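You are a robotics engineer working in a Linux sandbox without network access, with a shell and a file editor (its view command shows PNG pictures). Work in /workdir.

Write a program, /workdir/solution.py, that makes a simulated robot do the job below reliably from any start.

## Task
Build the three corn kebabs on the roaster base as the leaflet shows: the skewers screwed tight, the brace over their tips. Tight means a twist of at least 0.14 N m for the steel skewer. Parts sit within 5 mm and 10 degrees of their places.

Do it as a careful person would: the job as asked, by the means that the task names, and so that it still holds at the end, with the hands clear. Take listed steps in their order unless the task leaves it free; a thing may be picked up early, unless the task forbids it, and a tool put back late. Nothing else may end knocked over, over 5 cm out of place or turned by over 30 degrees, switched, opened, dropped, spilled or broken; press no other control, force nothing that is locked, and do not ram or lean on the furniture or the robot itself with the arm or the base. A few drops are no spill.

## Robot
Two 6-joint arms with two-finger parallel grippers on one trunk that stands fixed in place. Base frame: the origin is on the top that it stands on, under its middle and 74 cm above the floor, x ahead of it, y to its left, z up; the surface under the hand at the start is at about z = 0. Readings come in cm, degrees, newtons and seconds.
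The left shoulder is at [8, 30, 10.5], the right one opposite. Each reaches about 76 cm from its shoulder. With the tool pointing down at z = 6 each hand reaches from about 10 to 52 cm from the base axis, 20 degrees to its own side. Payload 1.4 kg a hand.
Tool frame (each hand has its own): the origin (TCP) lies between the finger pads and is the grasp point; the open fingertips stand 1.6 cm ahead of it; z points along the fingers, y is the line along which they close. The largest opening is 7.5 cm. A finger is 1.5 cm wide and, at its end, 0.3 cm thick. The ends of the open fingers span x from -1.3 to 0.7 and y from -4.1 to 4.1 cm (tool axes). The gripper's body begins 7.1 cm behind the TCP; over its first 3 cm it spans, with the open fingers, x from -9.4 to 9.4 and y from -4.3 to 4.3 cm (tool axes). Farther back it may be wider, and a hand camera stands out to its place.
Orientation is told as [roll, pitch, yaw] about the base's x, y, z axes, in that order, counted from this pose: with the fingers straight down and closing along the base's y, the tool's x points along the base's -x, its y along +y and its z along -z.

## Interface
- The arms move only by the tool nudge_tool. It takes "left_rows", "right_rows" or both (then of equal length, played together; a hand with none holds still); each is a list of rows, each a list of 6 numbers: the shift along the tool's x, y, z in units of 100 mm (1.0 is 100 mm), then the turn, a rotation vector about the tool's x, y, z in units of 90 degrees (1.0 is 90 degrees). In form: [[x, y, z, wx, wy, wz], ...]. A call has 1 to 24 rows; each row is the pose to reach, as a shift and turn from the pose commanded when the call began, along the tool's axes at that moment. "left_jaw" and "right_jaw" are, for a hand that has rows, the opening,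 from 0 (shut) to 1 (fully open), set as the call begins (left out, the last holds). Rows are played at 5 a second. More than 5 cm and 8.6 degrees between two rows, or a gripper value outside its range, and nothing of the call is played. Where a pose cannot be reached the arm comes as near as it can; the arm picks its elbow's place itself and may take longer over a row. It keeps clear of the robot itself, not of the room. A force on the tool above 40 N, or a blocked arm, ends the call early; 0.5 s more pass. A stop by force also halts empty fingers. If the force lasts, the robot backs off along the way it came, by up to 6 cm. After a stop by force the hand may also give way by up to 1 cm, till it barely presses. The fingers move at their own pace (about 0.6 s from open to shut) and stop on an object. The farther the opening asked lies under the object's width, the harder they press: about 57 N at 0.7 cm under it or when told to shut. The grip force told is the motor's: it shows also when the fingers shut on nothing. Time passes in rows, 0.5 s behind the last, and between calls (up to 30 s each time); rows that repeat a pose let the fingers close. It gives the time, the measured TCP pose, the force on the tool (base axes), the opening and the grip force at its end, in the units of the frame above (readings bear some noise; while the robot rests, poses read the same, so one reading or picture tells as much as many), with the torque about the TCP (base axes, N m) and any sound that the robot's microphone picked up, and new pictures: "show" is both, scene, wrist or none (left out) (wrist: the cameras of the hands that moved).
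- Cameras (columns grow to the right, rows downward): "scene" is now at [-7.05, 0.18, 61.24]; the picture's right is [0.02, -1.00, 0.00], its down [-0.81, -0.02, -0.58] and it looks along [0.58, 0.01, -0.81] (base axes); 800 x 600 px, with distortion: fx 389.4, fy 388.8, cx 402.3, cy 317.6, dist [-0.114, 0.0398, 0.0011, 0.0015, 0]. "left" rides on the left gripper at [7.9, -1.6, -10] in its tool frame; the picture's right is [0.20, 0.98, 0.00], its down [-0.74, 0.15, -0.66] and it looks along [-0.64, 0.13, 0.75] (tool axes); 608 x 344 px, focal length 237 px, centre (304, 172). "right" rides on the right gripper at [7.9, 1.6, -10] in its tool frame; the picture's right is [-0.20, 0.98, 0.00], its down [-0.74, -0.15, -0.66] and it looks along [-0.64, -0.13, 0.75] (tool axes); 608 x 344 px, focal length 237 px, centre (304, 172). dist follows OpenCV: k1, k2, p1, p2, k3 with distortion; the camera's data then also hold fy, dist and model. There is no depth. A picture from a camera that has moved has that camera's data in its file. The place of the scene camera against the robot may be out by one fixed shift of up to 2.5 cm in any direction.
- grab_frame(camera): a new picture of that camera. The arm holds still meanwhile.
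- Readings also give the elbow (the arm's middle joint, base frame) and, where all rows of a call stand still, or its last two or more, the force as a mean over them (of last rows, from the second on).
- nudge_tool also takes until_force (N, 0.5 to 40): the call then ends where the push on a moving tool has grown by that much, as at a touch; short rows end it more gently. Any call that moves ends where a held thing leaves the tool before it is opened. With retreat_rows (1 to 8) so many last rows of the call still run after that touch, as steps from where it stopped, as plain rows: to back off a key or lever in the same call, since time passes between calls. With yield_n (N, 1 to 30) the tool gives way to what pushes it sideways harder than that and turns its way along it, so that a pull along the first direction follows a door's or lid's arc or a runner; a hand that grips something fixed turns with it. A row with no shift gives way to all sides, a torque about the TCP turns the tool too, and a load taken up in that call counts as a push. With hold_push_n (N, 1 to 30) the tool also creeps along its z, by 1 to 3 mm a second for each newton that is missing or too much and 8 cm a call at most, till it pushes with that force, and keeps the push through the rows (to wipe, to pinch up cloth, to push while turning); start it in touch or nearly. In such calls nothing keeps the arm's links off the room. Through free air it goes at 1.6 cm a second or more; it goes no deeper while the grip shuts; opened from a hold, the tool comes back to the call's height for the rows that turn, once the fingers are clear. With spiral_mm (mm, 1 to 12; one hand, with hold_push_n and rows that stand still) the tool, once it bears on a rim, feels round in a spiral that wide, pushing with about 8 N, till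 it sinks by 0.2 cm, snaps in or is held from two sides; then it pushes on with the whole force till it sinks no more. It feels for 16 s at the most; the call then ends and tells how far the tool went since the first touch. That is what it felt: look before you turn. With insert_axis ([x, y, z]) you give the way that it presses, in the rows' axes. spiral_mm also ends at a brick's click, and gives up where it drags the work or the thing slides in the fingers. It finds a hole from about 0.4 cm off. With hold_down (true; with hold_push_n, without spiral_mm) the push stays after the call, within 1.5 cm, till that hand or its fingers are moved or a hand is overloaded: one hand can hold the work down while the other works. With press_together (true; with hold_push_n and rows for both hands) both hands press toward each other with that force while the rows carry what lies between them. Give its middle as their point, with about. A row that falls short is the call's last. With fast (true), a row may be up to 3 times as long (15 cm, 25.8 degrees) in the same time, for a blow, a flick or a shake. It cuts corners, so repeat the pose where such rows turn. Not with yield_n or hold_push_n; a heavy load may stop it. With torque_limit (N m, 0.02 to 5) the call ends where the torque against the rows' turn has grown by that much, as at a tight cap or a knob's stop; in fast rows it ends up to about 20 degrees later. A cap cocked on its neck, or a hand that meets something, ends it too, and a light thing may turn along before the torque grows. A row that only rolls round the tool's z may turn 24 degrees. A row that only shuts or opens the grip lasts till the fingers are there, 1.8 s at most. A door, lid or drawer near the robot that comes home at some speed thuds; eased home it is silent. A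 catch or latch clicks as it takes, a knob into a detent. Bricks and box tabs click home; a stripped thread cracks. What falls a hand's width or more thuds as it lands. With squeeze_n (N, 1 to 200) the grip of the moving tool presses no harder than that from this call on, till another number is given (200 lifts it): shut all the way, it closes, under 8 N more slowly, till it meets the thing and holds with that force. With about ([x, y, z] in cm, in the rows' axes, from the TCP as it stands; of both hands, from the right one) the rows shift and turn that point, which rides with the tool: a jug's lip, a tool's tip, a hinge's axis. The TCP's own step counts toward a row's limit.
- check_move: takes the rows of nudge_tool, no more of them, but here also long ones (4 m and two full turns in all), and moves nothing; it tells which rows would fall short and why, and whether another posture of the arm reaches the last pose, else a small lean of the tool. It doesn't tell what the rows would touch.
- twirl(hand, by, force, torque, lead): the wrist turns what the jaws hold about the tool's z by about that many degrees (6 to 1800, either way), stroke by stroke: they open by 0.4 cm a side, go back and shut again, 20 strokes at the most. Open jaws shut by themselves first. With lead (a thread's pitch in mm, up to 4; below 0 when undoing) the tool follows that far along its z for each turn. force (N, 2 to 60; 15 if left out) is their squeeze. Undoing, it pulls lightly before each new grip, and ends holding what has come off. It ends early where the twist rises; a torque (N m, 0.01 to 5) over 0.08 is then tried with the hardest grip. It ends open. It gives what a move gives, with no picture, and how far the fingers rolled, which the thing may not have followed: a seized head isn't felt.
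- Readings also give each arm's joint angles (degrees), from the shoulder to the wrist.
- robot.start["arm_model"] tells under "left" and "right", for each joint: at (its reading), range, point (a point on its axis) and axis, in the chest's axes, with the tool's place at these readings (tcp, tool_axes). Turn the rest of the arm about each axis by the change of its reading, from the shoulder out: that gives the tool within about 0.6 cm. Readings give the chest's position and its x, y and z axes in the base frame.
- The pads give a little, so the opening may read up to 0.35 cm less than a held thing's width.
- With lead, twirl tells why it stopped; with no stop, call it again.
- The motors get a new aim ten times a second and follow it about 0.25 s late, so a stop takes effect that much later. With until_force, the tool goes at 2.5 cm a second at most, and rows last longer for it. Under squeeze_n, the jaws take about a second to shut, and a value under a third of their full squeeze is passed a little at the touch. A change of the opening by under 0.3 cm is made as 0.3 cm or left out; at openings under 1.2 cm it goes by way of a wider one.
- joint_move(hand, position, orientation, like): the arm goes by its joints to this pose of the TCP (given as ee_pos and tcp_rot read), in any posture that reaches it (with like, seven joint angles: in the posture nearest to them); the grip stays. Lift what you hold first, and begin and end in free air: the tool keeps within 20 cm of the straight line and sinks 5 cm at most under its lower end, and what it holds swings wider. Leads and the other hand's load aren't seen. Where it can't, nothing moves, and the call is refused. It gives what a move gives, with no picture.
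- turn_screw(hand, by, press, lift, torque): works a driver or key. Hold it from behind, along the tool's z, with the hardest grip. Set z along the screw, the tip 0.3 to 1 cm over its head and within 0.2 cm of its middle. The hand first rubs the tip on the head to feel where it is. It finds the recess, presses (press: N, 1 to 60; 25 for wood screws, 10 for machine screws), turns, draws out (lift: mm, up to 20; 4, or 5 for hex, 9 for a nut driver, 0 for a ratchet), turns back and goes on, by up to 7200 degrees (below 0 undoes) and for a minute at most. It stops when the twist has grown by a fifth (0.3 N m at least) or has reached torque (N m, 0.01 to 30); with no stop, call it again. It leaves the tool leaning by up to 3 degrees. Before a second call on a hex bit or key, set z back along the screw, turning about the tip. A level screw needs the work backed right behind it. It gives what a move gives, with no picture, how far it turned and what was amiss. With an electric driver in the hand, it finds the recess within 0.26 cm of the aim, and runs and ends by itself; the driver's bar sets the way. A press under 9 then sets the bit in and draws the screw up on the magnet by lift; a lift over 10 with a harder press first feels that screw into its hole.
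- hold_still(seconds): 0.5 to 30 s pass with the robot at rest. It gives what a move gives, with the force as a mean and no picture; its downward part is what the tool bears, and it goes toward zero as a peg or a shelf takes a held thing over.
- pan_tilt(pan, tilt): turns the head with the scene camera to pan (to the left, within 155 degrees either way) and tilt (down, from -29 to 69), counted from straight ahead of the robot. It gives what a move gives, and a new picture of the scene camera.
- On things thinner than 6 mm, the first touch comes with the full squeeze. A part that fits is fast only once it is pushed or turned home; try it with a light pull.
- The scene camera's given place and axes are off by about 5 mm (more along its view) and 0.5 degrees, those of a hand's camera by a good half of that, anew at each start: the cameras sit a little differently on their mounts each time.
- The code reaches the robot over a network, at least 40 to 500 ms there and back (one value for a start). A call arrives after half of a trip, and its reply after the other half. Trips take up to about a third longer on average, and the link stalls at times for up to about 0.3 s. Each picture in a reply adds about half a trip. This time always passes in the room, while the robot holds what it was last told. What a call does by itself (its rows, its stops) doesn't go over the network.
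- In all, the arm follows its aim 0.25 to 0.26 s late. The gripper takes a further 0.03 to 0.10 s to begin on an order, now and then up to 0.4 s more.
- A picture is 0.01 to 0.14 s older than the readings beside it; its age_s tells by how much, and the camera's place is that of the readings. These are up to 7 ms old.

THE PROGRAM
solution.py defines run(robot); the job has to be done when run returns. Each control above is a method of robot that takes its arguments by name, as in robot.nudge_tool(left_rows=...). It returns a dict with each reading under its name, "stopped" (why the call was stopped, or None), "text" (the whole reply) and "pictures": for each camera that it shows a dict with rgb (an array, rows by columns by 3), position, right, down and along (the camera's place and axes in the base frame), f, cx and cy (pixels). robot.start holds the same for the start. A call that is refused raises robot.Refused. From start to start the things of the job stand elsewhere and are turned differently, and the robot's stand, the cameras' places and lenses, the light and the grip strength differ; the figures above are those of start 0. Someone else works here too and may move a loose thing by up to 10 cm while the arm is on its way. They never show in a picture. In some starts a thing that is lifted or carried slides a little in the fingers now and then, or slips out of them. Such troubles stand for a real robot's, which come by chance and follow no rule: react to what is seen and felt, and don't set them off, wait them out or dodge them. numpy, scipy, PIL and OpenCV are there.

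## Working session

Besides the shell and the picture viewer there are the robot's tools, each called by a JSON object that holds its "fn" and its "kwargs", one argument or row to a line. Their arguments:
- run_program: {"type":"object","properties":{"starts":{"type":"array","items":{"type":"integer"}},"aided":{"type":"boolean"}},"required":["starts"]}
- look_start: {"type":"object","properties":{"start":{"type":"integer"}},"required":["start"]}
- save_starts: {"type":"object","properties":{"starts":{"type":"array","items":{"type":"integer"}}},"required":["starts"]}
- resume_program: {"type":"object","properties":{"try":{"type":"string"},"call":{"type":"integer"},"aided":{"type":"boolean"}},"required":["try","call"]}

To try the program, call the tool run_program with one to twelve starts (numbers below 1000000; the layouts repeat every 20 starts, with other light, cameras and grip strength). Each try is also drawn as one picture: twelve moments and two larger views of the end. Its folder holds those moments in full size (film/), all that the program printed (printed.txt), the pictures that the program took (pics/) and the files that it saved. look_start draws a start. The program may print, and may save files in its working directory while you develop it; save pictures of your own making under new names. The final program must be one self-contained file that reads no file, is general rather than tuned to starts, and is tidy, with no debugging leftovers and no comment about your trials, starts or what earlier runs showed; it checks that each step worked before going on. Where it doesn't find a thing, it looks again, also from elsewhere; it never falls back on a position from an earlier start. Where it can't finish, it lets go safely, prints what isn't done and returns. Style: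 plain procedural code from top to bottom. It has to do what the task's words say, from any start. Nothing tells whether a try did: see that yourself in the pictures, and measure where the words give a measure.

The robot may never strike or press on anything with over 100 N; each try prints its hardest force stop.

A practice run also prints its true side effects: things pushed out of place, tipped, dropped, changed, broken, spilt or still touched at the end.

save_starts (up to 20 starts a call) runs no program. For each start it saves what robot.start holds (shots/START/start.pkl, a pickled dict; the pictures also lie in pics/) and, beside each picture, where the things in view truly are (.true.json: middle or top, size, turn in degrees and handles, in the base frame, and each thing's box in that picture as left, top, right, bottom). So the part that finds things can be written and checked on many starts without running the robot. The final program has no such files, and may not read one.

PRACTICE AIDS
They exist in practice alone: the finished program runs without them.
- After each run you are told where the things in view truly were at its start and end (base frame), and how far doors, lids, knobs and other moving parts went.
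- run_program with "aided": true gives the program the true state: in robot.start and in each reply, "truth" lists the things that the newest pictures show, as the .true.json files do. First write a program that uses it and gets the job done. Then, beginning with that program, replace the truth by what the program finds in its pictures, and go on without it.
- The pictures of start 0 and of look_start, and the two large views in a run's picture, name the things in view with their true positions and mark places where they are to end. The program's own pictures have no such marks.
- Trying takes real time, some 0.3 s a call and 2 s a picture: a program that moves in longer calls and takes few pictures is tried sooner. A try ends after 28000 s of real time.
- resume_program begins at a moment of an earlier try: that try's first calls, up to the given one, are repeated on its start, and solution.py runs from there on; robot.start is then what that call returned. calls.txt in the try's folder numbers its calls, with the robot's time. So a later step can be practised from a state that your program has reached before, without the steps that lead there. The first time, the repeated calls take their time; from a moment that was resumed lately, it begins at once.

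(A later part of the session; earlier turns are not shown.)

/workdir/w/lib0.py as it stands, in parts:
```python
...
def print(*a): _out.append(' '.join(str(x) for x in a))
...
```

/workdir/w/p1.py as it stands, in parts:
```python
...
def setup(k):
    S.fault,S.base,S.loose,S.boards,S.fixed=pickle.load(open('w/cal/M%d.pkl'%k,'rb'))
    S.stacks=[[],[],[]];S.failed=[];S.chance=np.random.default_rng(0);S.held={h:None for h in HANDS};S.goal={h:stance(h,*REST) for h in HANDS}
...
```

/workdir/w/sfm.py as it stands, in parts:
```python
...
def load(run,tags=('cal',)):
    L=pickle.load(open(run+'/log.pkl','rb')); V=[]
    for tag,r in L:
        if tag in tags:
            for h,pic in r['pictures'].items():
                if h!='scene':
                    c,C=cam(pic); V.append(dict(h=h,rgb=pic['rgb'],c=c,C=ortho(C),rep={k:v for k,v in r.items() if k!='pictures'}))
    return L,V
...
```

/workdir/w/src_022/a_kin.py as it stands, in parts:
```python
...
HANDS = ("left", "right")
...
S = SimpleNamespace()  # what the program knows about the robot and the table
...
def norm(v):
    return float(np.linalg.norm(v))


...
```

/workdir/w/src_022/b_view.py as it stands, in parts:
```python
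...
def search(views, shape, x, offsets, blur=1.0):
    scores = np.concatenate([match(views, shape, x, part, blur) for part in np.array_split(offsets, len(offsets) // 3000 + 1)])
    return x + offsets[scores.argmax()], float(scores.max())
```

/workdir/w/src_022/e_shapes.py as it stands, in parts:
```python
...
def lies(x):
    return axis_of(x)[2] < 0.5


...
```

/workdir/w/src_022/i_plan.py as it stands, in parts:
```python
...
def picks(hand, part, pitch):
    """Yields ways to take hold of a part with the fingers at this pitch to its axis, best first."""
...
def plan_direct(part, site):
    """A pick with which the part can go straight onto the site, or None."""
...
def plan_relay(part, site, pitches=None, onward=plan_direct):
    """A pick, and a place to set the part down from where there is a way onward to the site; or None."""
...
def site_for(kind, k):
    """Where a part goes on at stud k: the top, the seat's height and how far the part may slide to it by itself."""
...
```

View /workdir/runs/022_start46/film.png

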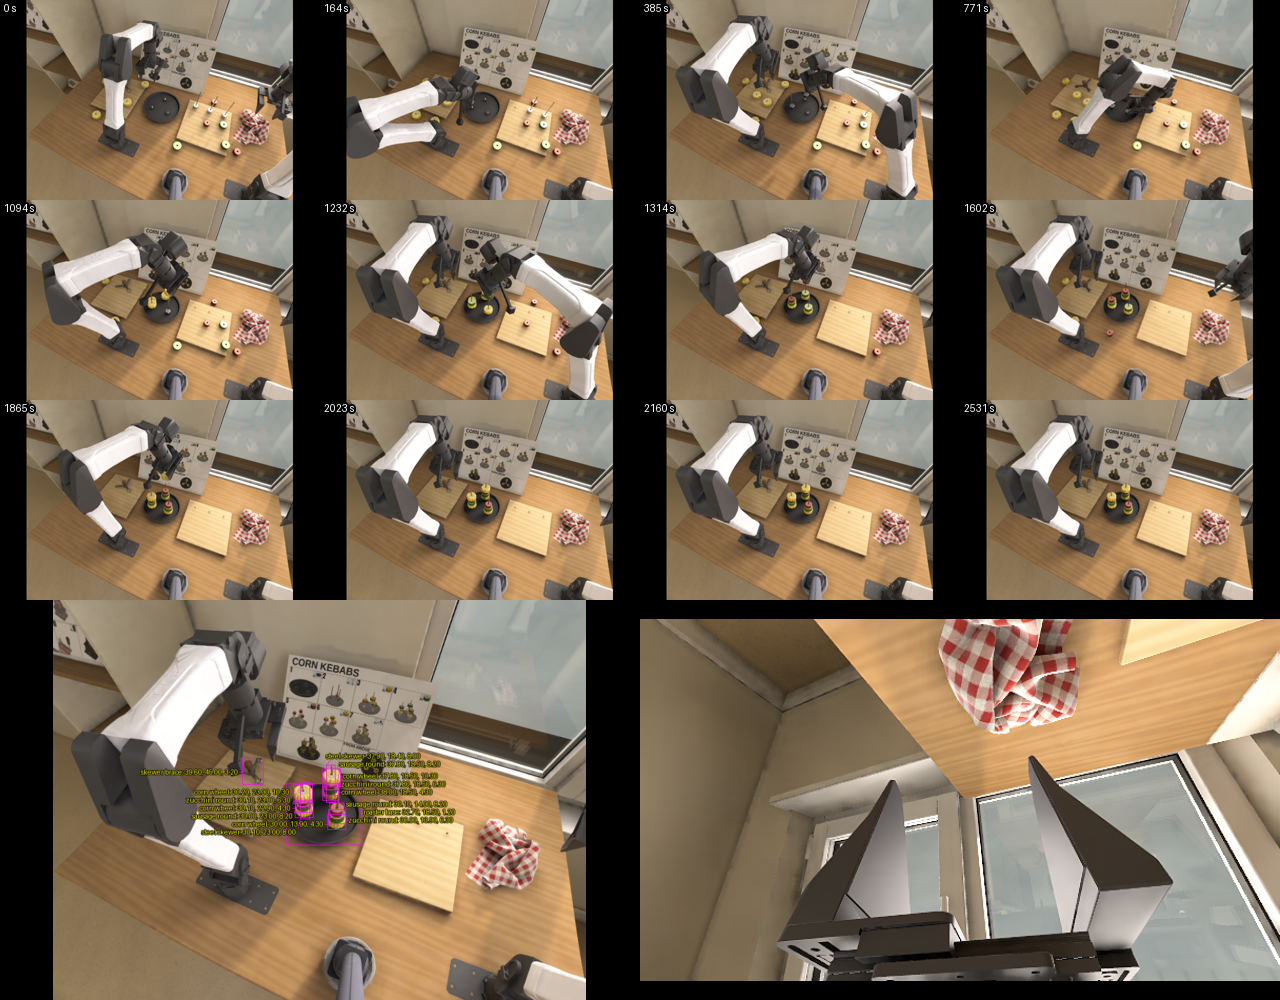

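```bash
cd /workdir && for k in 46 42 50; do echo == $k; grep -E "^(DROP|TROUBLE|take|put down|stock)|loose" runs/022_start$k/out.txt | sed -E 's/array//g; s/ +/ /g' | awk '/DROP/{c=9} /no (corn|saus)/{c=3} c>0{print;c--}' | cut -c1-420 | head -24; done
```

```text
== 46
DROP corn [ 34.14 26.53 16.25 3.91 0.44 -26.46] n 463
TROUBLE dropped n 464 t 929.2
stock corn [-0.12 0.07 0.04 1.17 -0.86 0. ] -0.302 [32.68 18.52 0.06 0. 0. 0.05]
 loose [('brace', ([38.31, 45.06, 1.15, -0.28, -0.08, -0.41])), ('corn', ([14.98, 37.31, -0.03, 0. , 0. , 0. ])), ('corn', ([14.26, 48.59, 0.17, 0. , 0. , 0. ])), ('corn', ([36.67, 58.02, 0.87, 0.94, 23.88, 0. ])), ('corn', ([33.84, 24.75, 0.64, 0. , 0. , 0. ])), ('zucchini', ([ 33.23, -14.58, 1.26, 0. , 0. , 0. ])), ('zucchini', ([14.94, 3.74, 0.11, 0. , 0. , 0. ])), ('zucchini', ([ 23.14, -16.98, 1.25, 0. , 0. , 0.
take corn left [14.26 48.59 0.17 0. 0. 0. ] pitch 30 n 561 t 1054.1
take zucchini left [14.94 3.74 0.11 0. 0. 0. ] pitch 30 n 589 t 1111.3
take zucchini left [ 33.23 -14.58 1.26 0. 0. 0. ] pitch 30 n 630 t 1158.5
take zucchini right [ 23.14 -16.98 1.25 0. 0. 0. ] pitch 30 n 665 t 1202.0
take sausage left [30.95 -6.48 1.27 0. 0. 0. ] pitch 30 n 691 t 1243.0
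DROP sausage [ 23.81 -20.1 5.04 2.85 -1.02 7.48] n 766
TROUBLE dropped n 767 t 1350.6
stock sausage [ 0.06 0.18 -0.12 -1.01 -3.42 0. ] -0.152 [32.68 18.52 0.06 0. 0. 0.05]
 loose [('brace', ([38.35, 45.1 , 1.07, -0.15, -0.38, 0.13])), ('corn', ([36.68, 58.18, 0.76, 0.58, 23.97, 0. ])), ('corn', ([15. , 37.29, -0.01, 0. , 0. , 0. ])), ('corn', ([33.91, 24.74, 0.49, 0. , 0. , 0. ])), ('sausage', ([ 23.97, -19.22, 0.94, 1.1 , -30.98, 0. ]))]
take sausage right [ 23.97 -19.22 0.94 1.1 -30.98 0. ] pitch 30 n 840 t 1467.3
TROUBLE the sausage cannot be put on as it is held n 850 t 1494.3
put down sausage [ 16. 18. 0. 0. 0. 147.93] n 852
stock sausage [-0.2 0.28 -0.19 5.33 -9. 0. ] -0.131 [32.68 18.52 0.06 0. 0. 0.05]
 loose [('brace', ([ 38.31, 45.1 , 1.08, 0.58, -0.39, -119.23])), ('corn', ([14.98, 37.42, -0.1 , 0. , 0. , 0. ])), ('corn', ([36.64, 58. , 0.82, 1.36, 23.54, 0. ])), ('sausage', ([15.99, 18. , 0.11, 0. , 0. , 0. ]))]
TROUBLE no corn is found within reach n 1238 t 1887.9
stock corn [-0.07 -0.07 0.05 -1.43 3.21 0. ] -0.241 [32.68 18.52 0.06 0. 0. 0.05]
 loose [('brace', ([38.33, 45.04, 1.09, 0.21, -0.52, 0.01]))]
TROUBLE no corn is found within reach n 1315 t 2010.3
stock corn [-0.09 -0. 0.12 -1.12 2.49 0. ] -0.683 [32.68 18.52 0.06 0. 0. 0.05]
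 loose [('brace', ([ 38.27, 45.02, 1.14, 0.13, -0.19, 120.06]))]
== 42
DROP sausage [45.11 -4.62 17.36 0.75 3.02 21.17] n 702
TROUBLE dropped n 703 t 1173.2
stock sausage [-0.27 -0.09 -0.05 5.14 3.56 0. ] -0.057 [39.21 4.57 0.02 0. 0. -2.24]
 loose [('brace', ([47.43, 35.32, 1.05, 0.04, -0.31, 74.74])), ('corn', ([30.1 , 37.18, 1.08, 0. , 0. , 0. ])), ('corn', ([18.79, 31.47, -0.05, 0. , 0. , 0. ])), ('corn', ([35.44, 46.79, -0.09, 0. , 0. , 0. ])), ('sausage', ([ 36.05, -21.51, 1.18, 0. , 0. , 0. ])), ('sausage', ([ 20.06, -20.4 , -0.01, 0. , 0. , 0. ]))]
take sausage right [ 36.05 -21.51 1.18 0. 0. 0. ] pitch 30 n 768 t 1280.4
take sausage right [ 20.06 -20.4 -0.01 0. 0. 0. ] pitch 30 n 793 t 1329.0
TROUBLE no sausage is found within reach n 825 t 1368.0
stock sausage [-0.04 -0.33 -0.09 -0.35 7.37 0. ] -0.045 [39.21 4.57 0.02 0. 0. -2.24]
 loose [('brace', ([ 47.46, 35.28, 1.08, -0.07, 0.07, -45.45])), ('corn', ([35.44, 46.77, -0.11, 0. , 0. , 0. ])), ('corn', ([18.66, 31.33, 0.14, 0. , 0. , 0. ])), ('corn', ([30.01, 37.08, 1.19, 0. , 0. , 0. ])), ('sausage', ([48.28, -7.79, 1.65, 13.17, 87.16, 0. ]))]
TROUBLE no sausage is found within reach n 892 t 1473.5
stock sausage [-0.17 0.12 -0.01 4.56 -4.09 0. ] -0.217 [39.21 4.57 0.02 0. 0. -2.24]
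 loose [('brace', ([ 47.36, 35.18, 1.14, -0.1 , 0.1 , -45.62])), ('corn', ([35.51, 46.78, -0.16, 0. , 0. , 0. ])), ('corn', ([30.07, 37.09, 1.14, 0. , 0. , 0. ])), ('corn', ([18.73, 31.37, 0.02, 0. , 0. , 0. ])), ('sausage', ([48.27, -7.77, 1.59, 12.57, 85.79, 0. ]))]
TROUBLE no sausage is found within reach n 953 t 1582.2
stock sausage [-0.24 -0.08 -0.02 4.1 4.19 0. ] -0.029 [39.21 4.57 0.02 0. 0. -2.24]
 loose [('brace', ([ 47.44, 35.32, 1.03, -0.01, 0. , -45.15])), ('corn', ([35.57, 46.84, -0.25, 0. , 0. , 0. ])), ('corn', ([30.11, 37.12, 1.04, 0. , 0. , 0. ])), ('corn', ([18.79, 31.39, 0.02, 0. , 0. , 0. ])), ('sausage', ([48.35, -7.78, 1.61, 9.89, 88.9 , 0. ]))]
DROP sausage [ 43.87 -2.43 10.01 41.9 -68.09 57. ] n 1096
TROUBLE dropped n 1097 t 1859.0
stock sausage [-0.27 0.05 -0.07 5.53 -0.4 0. ] -0.216 [39.21 4.57 0.02 0. 0. -2.24]
 loose [('brace', ([47.46, 35.23, 1.08, -0.05, 0.31, 74.21])), ('corn', ([35.59, 46.85, -0.25, 0. , 0. , 0. ])), ('corn', ([30.08, 37.16, 1.1 , 0. , 0. , 0. ])), ('corn', ([18.71, 31.52, -0.09, 0. , 0. , 0. ])), ('sausage', ([43.44, 0.83, 0.68, 0. , 0. , 0. ]))]
take sausage right [43.44 0.83 0.68 0. 0. 0. ] pitch 40 n 1165 t 1962.3
take corn left [30.08 37.16 1.1 0. 0. 0. ] pitch 30 n 1233 t 2015.8
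take corn left [18.71 31.52 -0.09 0. 0. 0. ] pitch 30 n 1265 t 2064.1
take corn left [35.59 46.85 -0.25 0. 0. 0. ] pitch 30 n 1301 t 2102.5
take brace left [47.46 35.23 1.08 -0.05 0.31 74.21] pitch 30 n 1323 t 2137.1
== 50
DROP corn [ 39.66 22.03 18.72 2.39 -0.58 -54.26] n 388
TROUBLE dropped n 389 t 894.7
stock corn [ 0.19 0.01 -0.02 -1.11 0.66 0. ] 0.0 [39.51 13.54 -0.06 0. 0. -0.55]
 loose [('brace', ([ 44.13, 32.58, 1.06, -0.08, 0.1 , 150.27])), ('corn', ([42.39, 52.15, 0.61, 4.5 , 21.62, 0. ])), ('corn', ([ 23.05, 37.63, 0.88, -26.06, 1.49, 0. ])), ('corn', ([34.59, 39.33, 1.07, 0. , 0. , 0. ])), ('corn', ([21.69, 52.43, -0.16, 0. , 0. , 0. ])), ('corn', ([ 40.64, 20.63, 1.12, -2.5 , -16.08, 0. ])), ('corn', ([17.77, 26.12, 0.09, 0. , 0. , 0. ])), ('zucchini', ([ 34.14, -21.17, 1.13, 0. , 0. ,
take corn left [34.59 39.33 1.07 0. 0. 0. ] pitch 30 n 481 t 1015.7
take corn left [ 23.05 37.63 0.88 -26.06 1.49 0. ] pitch 30 n 535 t 1083.7
take corn left [42.39 52.15 0.61 4.5 21.62 0. ] pitch 30 n 593 t 1151.3
take zucchini left [34.79 -4.09 0.95 0. 0. 0. ] pitch 30 n 622 t 1216.6
take zucchini left [ 34.14 -21.17 1.13 0. 0. 0. ] pitch 30 n 647 t 1258.9
DROP sausage [43.05 -3.07 12.4 4.84 3.75 20.11] n 908
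TROUBLE dropped n 909 t 1670.6
stock sausage [-0.1 0.17 -0.05 1.93 -3.99 0. ] -0.03 [39.51 13.54 -0.06 0. 0. -0.55]
 loose [('brace', ([ 44.12, 32.53, 1.05, -0.08, -0. , -89.77])), ('corn', ([21.6 , 52.38, -0.13, 0. , 0. , 0. ])), ('corn', ([17.75, 26.2 , -0.01, 0. , 0. , 0. ])), ('sausage', ([42.22, 2.37, -0.09, 0. , 0. , 0. ]))]
take sausage right [42.22 2.37 -0.09 0. 0. 0. ] pitch 30 n 975 t 1795.2
take corn left [21.6 52.38 -0.13 0. 0. 0. ] pitch 30 n 1032 t 1860.4
take corn left [17.75 26.2 -0.01 0. 0. 0. ] pitch 0 n 1112 t 1926.4
put down corn [ 24. 14. 0. 0. 0. -71.63] n 1125
take corn left [ 23.85 14.2 0. 0.46 -0.06 -71.63] pitch 30 n 1135 t 1984.4
TROUBLE no corn is found within reach n 1161 t 2025.6
stock corn [ 0.04 -0.14 -0.04 0.79 4.2 0. ] -0.291 [39.51 13.54 -0.06 0. 0. -0.55]
 loose [('brace', ([ 44.13, 32.53, 1.06, 0.09, 0.02, -89.79]))]
TROUBLE no corn is found within reach n 1227 t 2152.6
stock corn [-0.09 -0.09 -0.04 1.41 3.3 0. ] -0.316 [39.51 13.54 -0.06 0. 0. -0.55]
 loose [('brace', ([44.13, 32.6 , 1.12, -0.35, 0.2 , 30.16])), ('corn', ([ 40.68, 20.67, 1.17, -1.94, -17.15, 0. ]))]
```

```bash
cd /workdir && grep -B12 -A6 "#388" runs/022_start41/out.txt | sed -E 's/array//g; s/ +/ /g' | cut -c1-250
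```

```text
 stroke 0.43 False 240 [-0.09 0. 0.02] [0.3 0.2 0.4]
 stroke 0.43 False 240 [-0.04 0.05 0.05] [-0.8 0.3 0.3]
 stroke 0.41 False 240 [ 0.01 -0.04 0.07] [0.2 0.2 3.1]
turn left [ -78.41 -168.41] n 347 t 630.4
 #359 t649 nudge_tool l [32.76, 10.94, 3.49] F[-1.3, 2.9, -1.7] T[-0.04, -0.09, -0.15] w2.52 g36 stopped in row 9 (left hand): the torque grew by the amount asked; the commanded pose is now the measured one
 stroke 2.52 True 15 [-0.04 -0.09 -0.15] [-1.3 2.9 -1.7]
 #365 t658 nudge_tool l [32.79, 11.06, 3.43] F[-2.2, 2.2, -0.4] T[-0.07, -0.04, -0.12] w2.52 g37 stopped in row 5 (left hand): the torque grew by the amount asked; the commanded pose is now the measured one
 stroke 2.52 True 5 [-0.07 -0.04 -0.12] [-2.2 2.2 -0.4]
take skewer left [ 40.45 -7.25 2.68 -49.69 80.01 0. ] pitch 50 n 379 t 674.3
 sight skewer n 383 [ 0.18 0.04 -0. -0.15 0.39 0. ] share 0.737 0.0 true-est [-0.08 -0.01 -0.14]
 width 0.38
 held skewer n 387 slip [ 0.01 0.01 0.02 0.23 0.23 -0.15] share 0.868 at [ 40.59 -7.2 2.67 -50.05 80. 0.11] true-est [-0.02 -0. -0.16]
 #388 t689 nudge_tool l [37.32, -3.74, 7.18] F[-0.4, 0.4, 0.5] T[0.02, 0.02, -0.04] w0.00 g38 stopped in row 5 (left hand): the held thing left the tool; the commanded pose is now the measured one
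TROUBLE the skewer has slipped out of the fingers n 389 t 689.4
 base [0.04 0.05 0. 0. 0. 0.06] 0.587 0.598
stock skewer [-0.01 0.06 -0.06 0.24 -0.52 0. ] 0.691 [36.03 7.34 0.07 0. 0. -0.64]
 loose [('skewer', ([ 39.98, -5.64, 2.72, -46.93, 83.59, 0. ])), ('brace', ([ 49.88, 40.03, 1.14, 0.25, 0. , -105.78])), ('corn', ([45.12, 24.82, 1.09, 0. , 0. , 0. ])), ('corn', ([29.01, 24.96, 1.27, 0. , 0. , 0. ])), ('corn', ([35.42, 48.66, 1. , 4
take skewer left [ 39.98 -5.64 2.72 -46.93 83.59 0. ] pitch 62 n 457 t 787.0
 sight skewer n 461 [ 0.17 0.24 -0. -0.27 0.02 0. ] share 0.746 0.0 true-est [-0.05 -0.24 -0.21]
```

```bash
cd /workdir && cat > w/t47.py <<'E'
exec(open('w/dev.py').read())
import re
def stream(p):
    with open(p,'rb') as f:
        while True:
            try: yield pickle.load(f)
            except EOFError: return
for d in sys.argv[1:]:
    txt=open(d+'/out.txt').read()
    marks=[(int(m[2]),np.array(m[1].split(),float)) for m in re.finditer(r'mount skewer \d \[([^\]]*)\] low \S+ n (\d+)',txt)]
    turns=[int(m[1]) for m in re.finditer(r'\nturn \w+ \[[^\]]*\] n (\d+)',txt)]
    rec=[]
    for n,(name,kw,r) in enumerate(stream(d+'/log.pkl')):
        if n>turns[-1]+80: break
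        rec.append((name,kw.get('torque_limit'),r.get('stopped'),[t for t in r.get('truth') or [] if t['name']=='steel skewer'],{h:r.get(h+'_wrist_torque') for h in HANDS},'left' if 'left_rows' in kw else 'right'))
    if d==sys.argv[1]: print(rec[turns[0]][3][:1])
    for a,b in zip(turns[::2],turns[1::2]):
        site=[m for m in marks if m[0]<a][-1][1]
        def ang(n):
            T=[t for t in rec[n][3] if norm(np.array(t['centre'][:2])-site[:2])<1.5]
            return (T[0]['turn'],T[0]['centre'][2]) if T else (np.nan,np.nan)
        seq=[];n=b
        end=min([t for t in turns if t>b]+[len(rec)])
        for n in range(b,end):
            if rec[n][1]: seq.append('%.0f%s(%.2f)'%(ang(n)[0],'*' if rec[n][2] else '',rec[n][4][rec[n][5]][2]))
        print(d[-2:],'mounted',ang(a),'spun',ang(b),' '.join(seq))
E
python3 w/t47.py runs/022_start4[0-8] 2>&1 | cut -c1-300
```

```text
[{'name': 'steel skewer', 'centre': [37.5, -0.4, 8.3], 'size': [2.6, 2.6, 13.5], 'yaw': -67.0, 'tilt': 0, 'foot_top_z': [1.5, 15.0]}]
Traceback (most recent call last):
  File "/workdir/w/t47.py", line 25, in <module>
    if rec[n][1]: seq.append('%.0f%s(%.2f)'%(ang(n)[0],'*' if rec[n][2] else '',rec[n][4][rec[n][5]][2]))
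                                             ~~~^^^
  File "/workdir/w/t47.py", line 21, in ang
    return (T[0]['turn'],T[0]['centre'][2]) if T else (np.nan,np.nan)
            ~~~~^^^^^^^^
KeyError: 'turn'
```

```bash
cd /workdir && sed -i "s/T\[0\]\['turn'\]/T[0]['yaw']/" w/t47.py && python3 w/t47.py runs/022_start4[0-8] 2>&1 | cut -c1-300
```

```text
[{'name': 'steel skewer', 'centre': [37.5, -0.4, 8.3], 'size': [2.6, 2.6, 13.5], 'yaw': -67.0, 'tilt': 0, 'foot_top_z': [1.5, 15.0]}]
40 mounted (-67.0, 8.3) spun (-46.0, 8.0) -58*(-0.17) -59*(-0.20)
40 mounted (-50.0, 8.3) spun (-25.0, 8.0) -37*(-0.12) -39*(-0.21)
40 mounted (nan, nan) spun (nan, nan) nan*(-0.19) nan*(-0.13)
41 mounted (-77.0, 8.3) spun (-54.0, 8.0) -71*(-0.09) -72*(-0.20)
41 mounted (-43.0, 8.3) spun (-15.0, 8.0) -28*(-0.15) -33*(-0.12)
41 mounted (136.0, 8.3) spun (158.0, 8.0) 145*(0.01) 141*(-0.18)
42 mounted (-67.0, 8.3) spun (-44.0, 8.0) -56*(-0.16) -58*(-0.14)
42 mounted (-52.0, 8.3) spun (-28.0, 8.0) -40*(0.03) -44*(-0.17)
42 mounted (nan, nan) spun (nan, nan) nan*(0.07) nan*(-0.07)
44 mounted (-71.0, 8.3) spun (-48.0, 8.0) -59*(0.08) -62*(-0.13)
44 mounted (-49.0, 8.3) spun (-26.0, 8.0) -39*(-0.07) -47*(-0.05)
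44 mounted (-49.0, 8.3) spun (-26.0, 8.0) -38*(0.02) -40*(-0.21)
46 mounted (-51.0, 8.3) spun (-25.0, 8.0) -39*(-0.14) -50*(-0.02)
46 mounted (-61.0, 8.3) spun (-36.0, 8.0) -49*(-0.15) -52*(-0.09)
46 mounted (nan, nan) spun (nan, nan) nan*(-0.05) nan*(0.06)
47 mounted (-68.0, 8.3) spun (-46.0, 8.0) -57*(0.03) -59*(-0.16)
47 mounted (-47.0, 8.3) spun (-22.0, 8.0) -46*(-0.17) -46*(-0.14)
47 mounted (-47.0, 8.3) spun (-23.0, 8.0) -37*(-0.04) -38*(-0.17)
48 mounted (-60.0, 8.3) spun (-38.0, 8.0) -49*(-0.17) -51*(-0.16)
48 mounted (nan, nan) spun (nan, nan) nan*(-0.19) nan*(-0.19)
48 mounted (74.0, 8.3) spun (101.0, 8.0) 89*(0.05) 85*(-0.03)
```

```bash
cd /workdir && cat > w/t48.py <<'E'
import sys
__name__='x'
exec(open('w/p1.py').read())
def case(k,stacks,kind,x,stud,keep=()):
    setup(k);S.stacks=stacks
    S.loose=[p for p in S.loose if p.kind in keep]
    p=SimpleNamespace(kind=kind,x=np.array(x));S.loose.append(p);site=site_for(kind,stud)
    t=time.process_time()
    out={}
    for pitch in ((45,52,58,65,72,80,90) if lies(p.x) else (-40,-30,-20,-10,0,10,20,30,40,50,57,65)):
        out[pitch]=''.join(h[0] for h in HANDS if next(picks(h,p,pitch),None))
    d=plan_direct(p,site);r=plan_relay(p,site)
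    print(k,kind,out,'direct',bool(d),'relay',r and r[1],'cpu',round(time.process_time()-t))
    return p
F=['skewer','corn','zucchini','sausage']
if len(sys.argv)<2:
  case(2,[F[:3],F,F],'sausage',[48.28,-7.79,1.65,13.17,87.16,0],0,('corn','brace'))
  case(2,[F[:3],F,F],'sausage',[48.35,-7.78,1.61,9.89,88.9,0],0,('corn','brace'))
  case(10,[F[:1]]*3,'corn',[40.64,20.63,1.12,-2.5,-16.08,0],0,('zucchini','brace'))
  case(6,[F[:2],F[:2],F[:1]],'corn',[33.84,24.75,.6,0,0,0],2,('zucchini','brace'))
E
python3 w/t48.py; grep -E "^(take|put down|mount)" runs/022_start50/out.txt | tail -7 | cut -c1-150;  grep -B3 "is not where" runs/022_start42/out.txt | cut -c1-200; grep -A8 "sausage is not where" runs/022_start42/out.txt | grep take
```

```text
2 sausage {45: '', 52: '', 58: '', 65: '', 72: '', 80: '', 90: ''} direct False relay None cpu 2
2 sausage {45: '', 52: 'r', 58: 'r', 65: 'r', 72: '', 80: '', 90: ''} direct True relay [  24.      4.      1.53  -79.54   42.11 -117.9 ] cpu 2
10 corn {-40: 'l', -30: 'l', -20: 'l', -10: 'l', 0: 'l', 10: '', 20: '', 30: '', 40: '', 50: '', 57: '', 65: ''} direct False relay [ 24.    14.     0.     0.     0.   -71.63] cpu 3
6 corn {-40: '', -30: '', -20: '', -10: '', 0: '', 10: '', 20: '', 30: '', 40: '', 50: '', 57: '', 65: ''} direct False relay None cpu 3
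put down corn [  24.     14.      0.      0.      0.   -131.63] n 1298
take corn left [  24.73   13.48    0.      1.22   -0.95 -131.63] pitch 30 n 1308 t 2327.8
mount corn 2 [36.87  9.06 14.71] low 9.457 n 1318
take brace left [44.13 32.6   1.12 -0.35  0.2  30.16] pitch 30 n 1335 t 2370.1
mount brace 0 [39.51 13.54 14.71] low 11.457 n 1345
take brace left [ 44.79  31.46   1.01  -0.17  -0.02 148.5 ] pitch 30 n 1413 t 2515.8
mount brace 0 [39.51 13.54 14.71] low 11.457 n 1421
    loose [('brace', array([ 47.44,  35.32,   1.03,  -0.01,   0.  , -45.15])), ('corn', array([35.57, 46.84, -0.25,  0.  ,  0.  ,  0.  ])), ('corn', array([30.11, 37.12,  1.04,  0.  ,  0.  ,  0.  ])),
take sausage right [ 48.57  -5.79   1.63 -10.01 -90.   -12.7 ] pitch 65 n 1017 t 1697.8
    sight sausage n 1019 [ 0.07  0.12 -0.    0.52  0.28  0.  ] share 0.528 0.0 true-est [ 0.07 -0.23 -0.13]
TROUBLE the sausage is not where it was n 1019 t 1717.4
take sausage right [ 48.49  -5.76   1.75 -11.35 -90.11 -14.35] pitch 58 n 1085 t 1820.6
```

```bash
cd /workdir && cat > w/t49.py <<'E'
# when did loose things move while no hand was near?
exec(open('w/dev.py').read())
def stream(p):
    with open(p,'rb') as f:
        while True:
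            try: yield pickle.load(f)
            except EOFError: return
for d in sys.argv[1:]:
    prev={};out=[];last=None
    for n,(name,kw,r) in enumerate(stream(d+'/log.pkl')):
        if 'time' in r: last=r
        for t in r.get('truth') or []:
            if t['name'] in('skewer brace','roaster base'):
                c=np.array(t['centre']);p=prev.get(t['name'])
                if p is not None and norm(c-p[0])>1.5 and c[2]<3.4 and p[0][2]<3.4: out.append('%s %s->%s n %d..%d t %.0f l%s r%s'%(t['name'],p[0],c,p[1],n,last['time'],last['left_ee_pos'],last['right_ee_pos']))
                prev[t['name']]=(c,n)
    print(d[5:],out[:2])
E
python3 w/t49.py runs/019_start38; grep -E "^(take|TROUBLE)" runs/019_start38/out.txt | tail -4 | cut -c1-150
```

```text
019_start38 ['skewer brace [41.4 30.4  3.2]->[36.6 33.3  3.2] n 590..591 t 975 l[29.8, 47.96, 8.04] r[29.74, -34.18, 20.15]']
take corn left [ 16.06   8.14   0.     1.94  -1.36 -45.56] pitch 30 n 1008 t 1363.1
take brace left [40.05 29.93  1.18  0.46  0.15 16.65] pitch 30 n 1044 t 1402.6
TROUBLE the brace is not where it was n 1047 t 1406.8
take brace left [  35.28   32.96    1.1     0.14   -0.09 -104.19] pitch 30 n 1117 t 1508.1
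```

```bash
cd /workdir && cat > w/t50.py <<'E'
import pickle,sys,re,numpy as np
def stream(p):
    with open(p,'rb') as f:
        while True:
            try: yield pickle.load(f)
            except Exception: return
for d in sys.argv[1:]:
    try: txt=open(d+'/out.txt').read()
    except Exception: continue
    drops=[m[1] for m in re.finditer(r'DROP (\w+)',txt)]
    seen={};out=[];last=None;held=[];slips=[]
    for n,(name,kw,r) in enumerate(stream(d+'/log.pkl')):
        if 'time' in r: last=r
        if 'left the tool' in (r.get('stopped') or ''): slips.append(n)
        for t in r.get('truth') or []:
            c=np.array(t['centre']);L=seen.setdefault(t['name'],[])
            if not any(np.linalg.norm(c-p)<1.5 for p in L):
                far=min(np.linalg.norm(c[:2]-last[h+'_ee_pos'][:2]) for h in('left','right'))
                if n>68 and far>8 and t['foot_top_z'][0]<1.4 and not any(k in t['name'] and ('brace' in t['name'])==(k=='brace') for k in drops): out.append('%s %s n%d t%.0f far %.0f'%(t['name'],c,n,last['time'],far))
                L.append(c)
    big=[l.split()[1]+' '+re.search(r'n (\d+) slip (\[[^\]]*\])',l)[0] for l in txt.split('\n') if l.startswith('    held') and (lambda v:abs(v[2])>.6 or abs(v[4])>9)(np.array(re.search(r'slip \[([^\]]*)\]',l)[1].split(),float))]
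    if out or slips or big: print(d[5:],out[:3],'slipout',slips,big[:1],len(big))
E
python3 w/t50.py runs/01[789]_start* runs/022_start* 2>&1 | cut -c1-260
```

```text
Traceback (most recent call last):
  File "/workdir/w/t50.py", line 19, in <module>
    if n>68 and far>8 and t['foot_top_z'][0]<1.4 and not any(k in t['name'] and ('brace' in t['name'])==(k=='brace') for k in drops): out.append('%s %s n%d t%.0f far %.0f'%(t['name'],c,n,last['time'],far))
                          ~^^^^^^^^^^^^^^
KeyError: 'foot_top_z'
```

```bash
cd /workdir && sed -i "s/t\['foot_top_z'\]\[0\]<1.4/(c[2]<3.3 or 7.5<c[2]<8.1 and 'steel' in t['name'])/" w/t50.py && python3 w/t50.py runs/01[789]_start* runs/022_start* 2>&1 | cut -c1-260
```

```text
017_start0 ['steel skewer [ 38.8 -34.    8. ] n86 t164 far 33', 'corn wheel board [33.3 25.7  0.6] n211 t402 far 9', 'skewer board [ 30.4 -26.6   1. ] n238 t438 far 28'] slipout [] ['skewer n 205 slip [-0.02 -0.01 -1.76 -0.16 -0.63 -0.  ]'] 6
017_start1 ['skewer board [ 36.3 -17.    1. ] n188 t393 far 28', 'checked napkin [ 44.  -40.3   1.8] n225 t454 far 16'] slipout [] [] 0
017_start12 ['corn wheel board [37.  20.   0.6] n178 t311 far 16', 'steel skewer [ 35.  -11.2   8. ] n334 t642 far 28'] slipout [] ['corn n 688 slip [ 0.02  0.03 -0.54 -0.58 23.2   0.31]'] 2
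017_start18 [] slipout [] ['corn n 917 slip [ 0.03  0.08  0.   -2.17 14.13  0.83]'] 4
017_start2 ['steel skewer [ 44.  -29.3   8. ] n196 t372 far 38', 'steel skewer [36.5  0.2  8. ] n804 t1306 far 9'] slipout [] ['corn n 502 slip [ 0.02 -0.05  0.   -0.35 15.01  0.17]'] 5
017_start5 ['corn wheel board [37.7 27.5  0.6] n191 t367 far 10', 'skewer board [ 36.  -26.5   1. ] n202 t384 far 10', 'checked napkin [ 44.  -50.3   1.8] n241 t512 far 21'] slipout [] ['corn n 979 slip [ 0.02  0.07 -1.01 -3.41 24.02  1.59]'] 2
017_start7 ['steel skewer [ 43.3 -39.3   8. ] n86 t150 far 33', 'skewer board [ 34.8 -32.    1. ] n506 t900 far 9', 'corn wheel board [37.  20.   0.6] n515 t914 far 16'] slipout [] ['corn n 389 slip [-0.01 -0.01  0.86  0.17 12.13 -0.04]'] 6
018_start24 ['corn wheel board [37.  35.   0.6] n365 t562 far 22', 'checked napkin [ 44.  -40.3   1.8] n390 t599 far 16', 'skewer board [ 39.7 -17.1   1. ] n447 t738 far 9'] slipout [] [] 0
018_start28 ['steel skewer [ 44.2 -35.1   8. ] n86 t160 far 35', 'steel skewer [34.5 -3.9  8. ] n475 t1087 far 9', 'skewer board [ 37.7 -26.    1. ] n475 t1087 far 11'] slipout [] [] 0
018_start29 ['corn wheel board [37.  30.   0.6] n83 t136 far 8'] slipout [] [] 0
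018_start31 ['steel skewer [36.6  8.1  8. ] n415 t724 far 8', 'skewer board [ 36.  -11.5   1. ] n543 t852 far 16', 'corn wheel board [37.  40.   0.6] n550 t866 far 9'] slipout [] [] 0
018_start33 ['corn wheel board [37.  35.   0.6] n335 t560 far 21', 'checked napkin [ 44.  -40.3   1.8] n353 t581 far 15', 'skewer board [ 36.4 -17.    1. ] n438 t773 far 9'] slipout [] ['sausage n 797 slip [  0.02   0.     0.05   0.36 -14.18   0.12]'] 3
018_start34 ['steel skewer [ 44.  -19.3   8. ] n85 t139 far 38', 'corn wheel board [37.  40.   0.6] n92 t145 far 9', 'checked napkin [ 44.  -35.3   1.8] n101 t161 far 14'] slipout [] [] 0
019_start20 ['steel skewer [ 38.8 -34.    8. ] n86 t135 far 33', 'corn wheel board [33.3 25.7  0.6] n177 t330 far 9', 'skewer board [ 30.4 -26.6   1. ] n177 t330 far 30'] slipout [] ['corn n 983 slip [ 0.01 -0.02  0.1   0.95  9.23 -0.18]'] 1
019_start21 ['skewer board [ 36.3 -17.    1. ] n181 t396 far 28', 'checked napkin [ 44.  -40.3   1.8] n201 t425 far 16'] slipout [] [] 0
019_start25 ['corn wheel board [37.7 27.5  0.6] n181 t345 far 10', 'skewer board [ 36.  -26.5   1. ] n208 t371 far 10', 'checked napkin [ 44.  -50.3   1.8] n283 t547 far 17'] slipout [292] ['skewer n 82 slip [-0.03  0.02 -2.17 -0.32 -2.61 -0.01]'] 4
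019_start27 ['steel skewer [ 43.3 -39.3   8. ] n82 t138 far 33', 'corn wheel board [37.  20.   0.6] n172 t331 far 16'] slipout [] [] 0
019_start32 ['corn wheel board [37.  20.   0.6] n166 t337 far 16', 'steel skewer [ 35.  -11.3   8. ] n344 t722 far 28'] slipout [] ['corn n 718 slip [  0.01   0.02  -0.03   2.88 -12.83   0.84]'] 4
019_start35 ['steel skewer [ 44.  -39.3   8. ] n183 t340 far 40'] slipout [] ['corn n 442 slip [ 0.01  0.01  0.54  2.94 17.35 -0.97]'] 1
019_start36 [] slipout [] ['corn n 409 slip [ 0.01 -0.02 -0.08  0.31 12.42 -0.16]'] 1
019_start37 ['steel skewer [ 40.7 -28.6   8. ] n84 t155 far 32', 'checked napkin [ 39.  -45.3   1.8] n190 t396 far 14', 'skewer board [ 32.6 -20.9   1. ] n262 t559 far 9'] slipout [] [] 0
019_start38 ['skewer brace [36.6 33.3  3.2] n591 t975 far 16'] slipout [] [] 0
019_start49 ['corn wheel board [37.  30.   0.6] n83 t137 far 8', 'skewer board [ 34.3 -21.2   1. ] n230 t382 far 14'] slipout [] [] 0
019_start54 ['steel skewer [ 44.  -19.3   8. ] n84 t167 far 38', 'corn wheel board [37.  40.   0.6] n85 t167 far 9', 'skewer board [ 36.  -11.5   1. ] n91 t174 far 30'] slipout [] ['corn n 406 slip [ 0.   -0.04 -0.02  0.89 14.52 -0.43]'] 4
022_start25 ['corn wheel board [37.7 27.5  0.6] n183 t341 far 10', 'skewer board [ 36.  -26.5   1. ] n198 t359 far 10', 'checked napkin [ 44.  -50.3   1.8] n276 t537 far 17'] slipout [] [] 0
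022_start40 ['checked napkin [ 39.  -50.3   1.8] n213 t364 far 19'] slipout [] [] 0
022_start41 ['checked napkin [ 44.  -40.3   1.8] n312 t519 far 15'] slipout [388] [] 0
022_start42 ['steel skewer [ 44.  -29.3   8. ] n208 t398 far 38', 'steel skewer [36.4  0.2  8. ] n598 t1040 far 10'] slipout [] ['sausage n 699 slip [-0.02 -0.01  0.28  0.56 27.66 -0.35]'] 1
022_start44 ['steel skewer [ 47.7 -24.9   8. ] n201 t378 far 40', 'skewer board [ 39.7 -17.1   1. ] n281 t557 far 9'] slipout [] ['sausage n 726 slip [ 0.01 -0.04  0.05  1.9  10.42 -0.27]'] 16
022_start46 ['steel skewer [30.1 13.9  8. ] n362 t808 far 23'] slipout [] [] 0
022_start47 ['steel skewer [ 43.3 -39.3   8. ] n82 t133 far 33'] slipout [] ['corn n 909 slip [ 0.01 -0.01  0.01  0.68  9.7  -0.15]'] 2
022_start50 ['steel skewer [36.9  9.   8. ] n493 t1061 far 8'] slipout [] ['corn n 1298 slip [ 0.02 -0.04 -2.    0.51 -2.9  -0.15]'] 2
022_start51 ['steel skewer [36.6  8.2  8. ] n480 t941 far 8', 'skewer board [ 36.  -11.5   1. ] n614 t1116 far 16', 'corn wheel board [37.  40.   0.6] n622 t1134 far 9'] slipout [] [] 0
022_start52 ['skewer board [ 36.  -31.5   1. ] n301 t585 far 14', 'steel skewer [ 35.  -11.2   8. ] n403 t791 far 28'] slipout [] [] 0
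022_start53 ['checked napkin [ 44.  -40.3   1.8] n374 t744 far 16'] slipout [] [] 0
```

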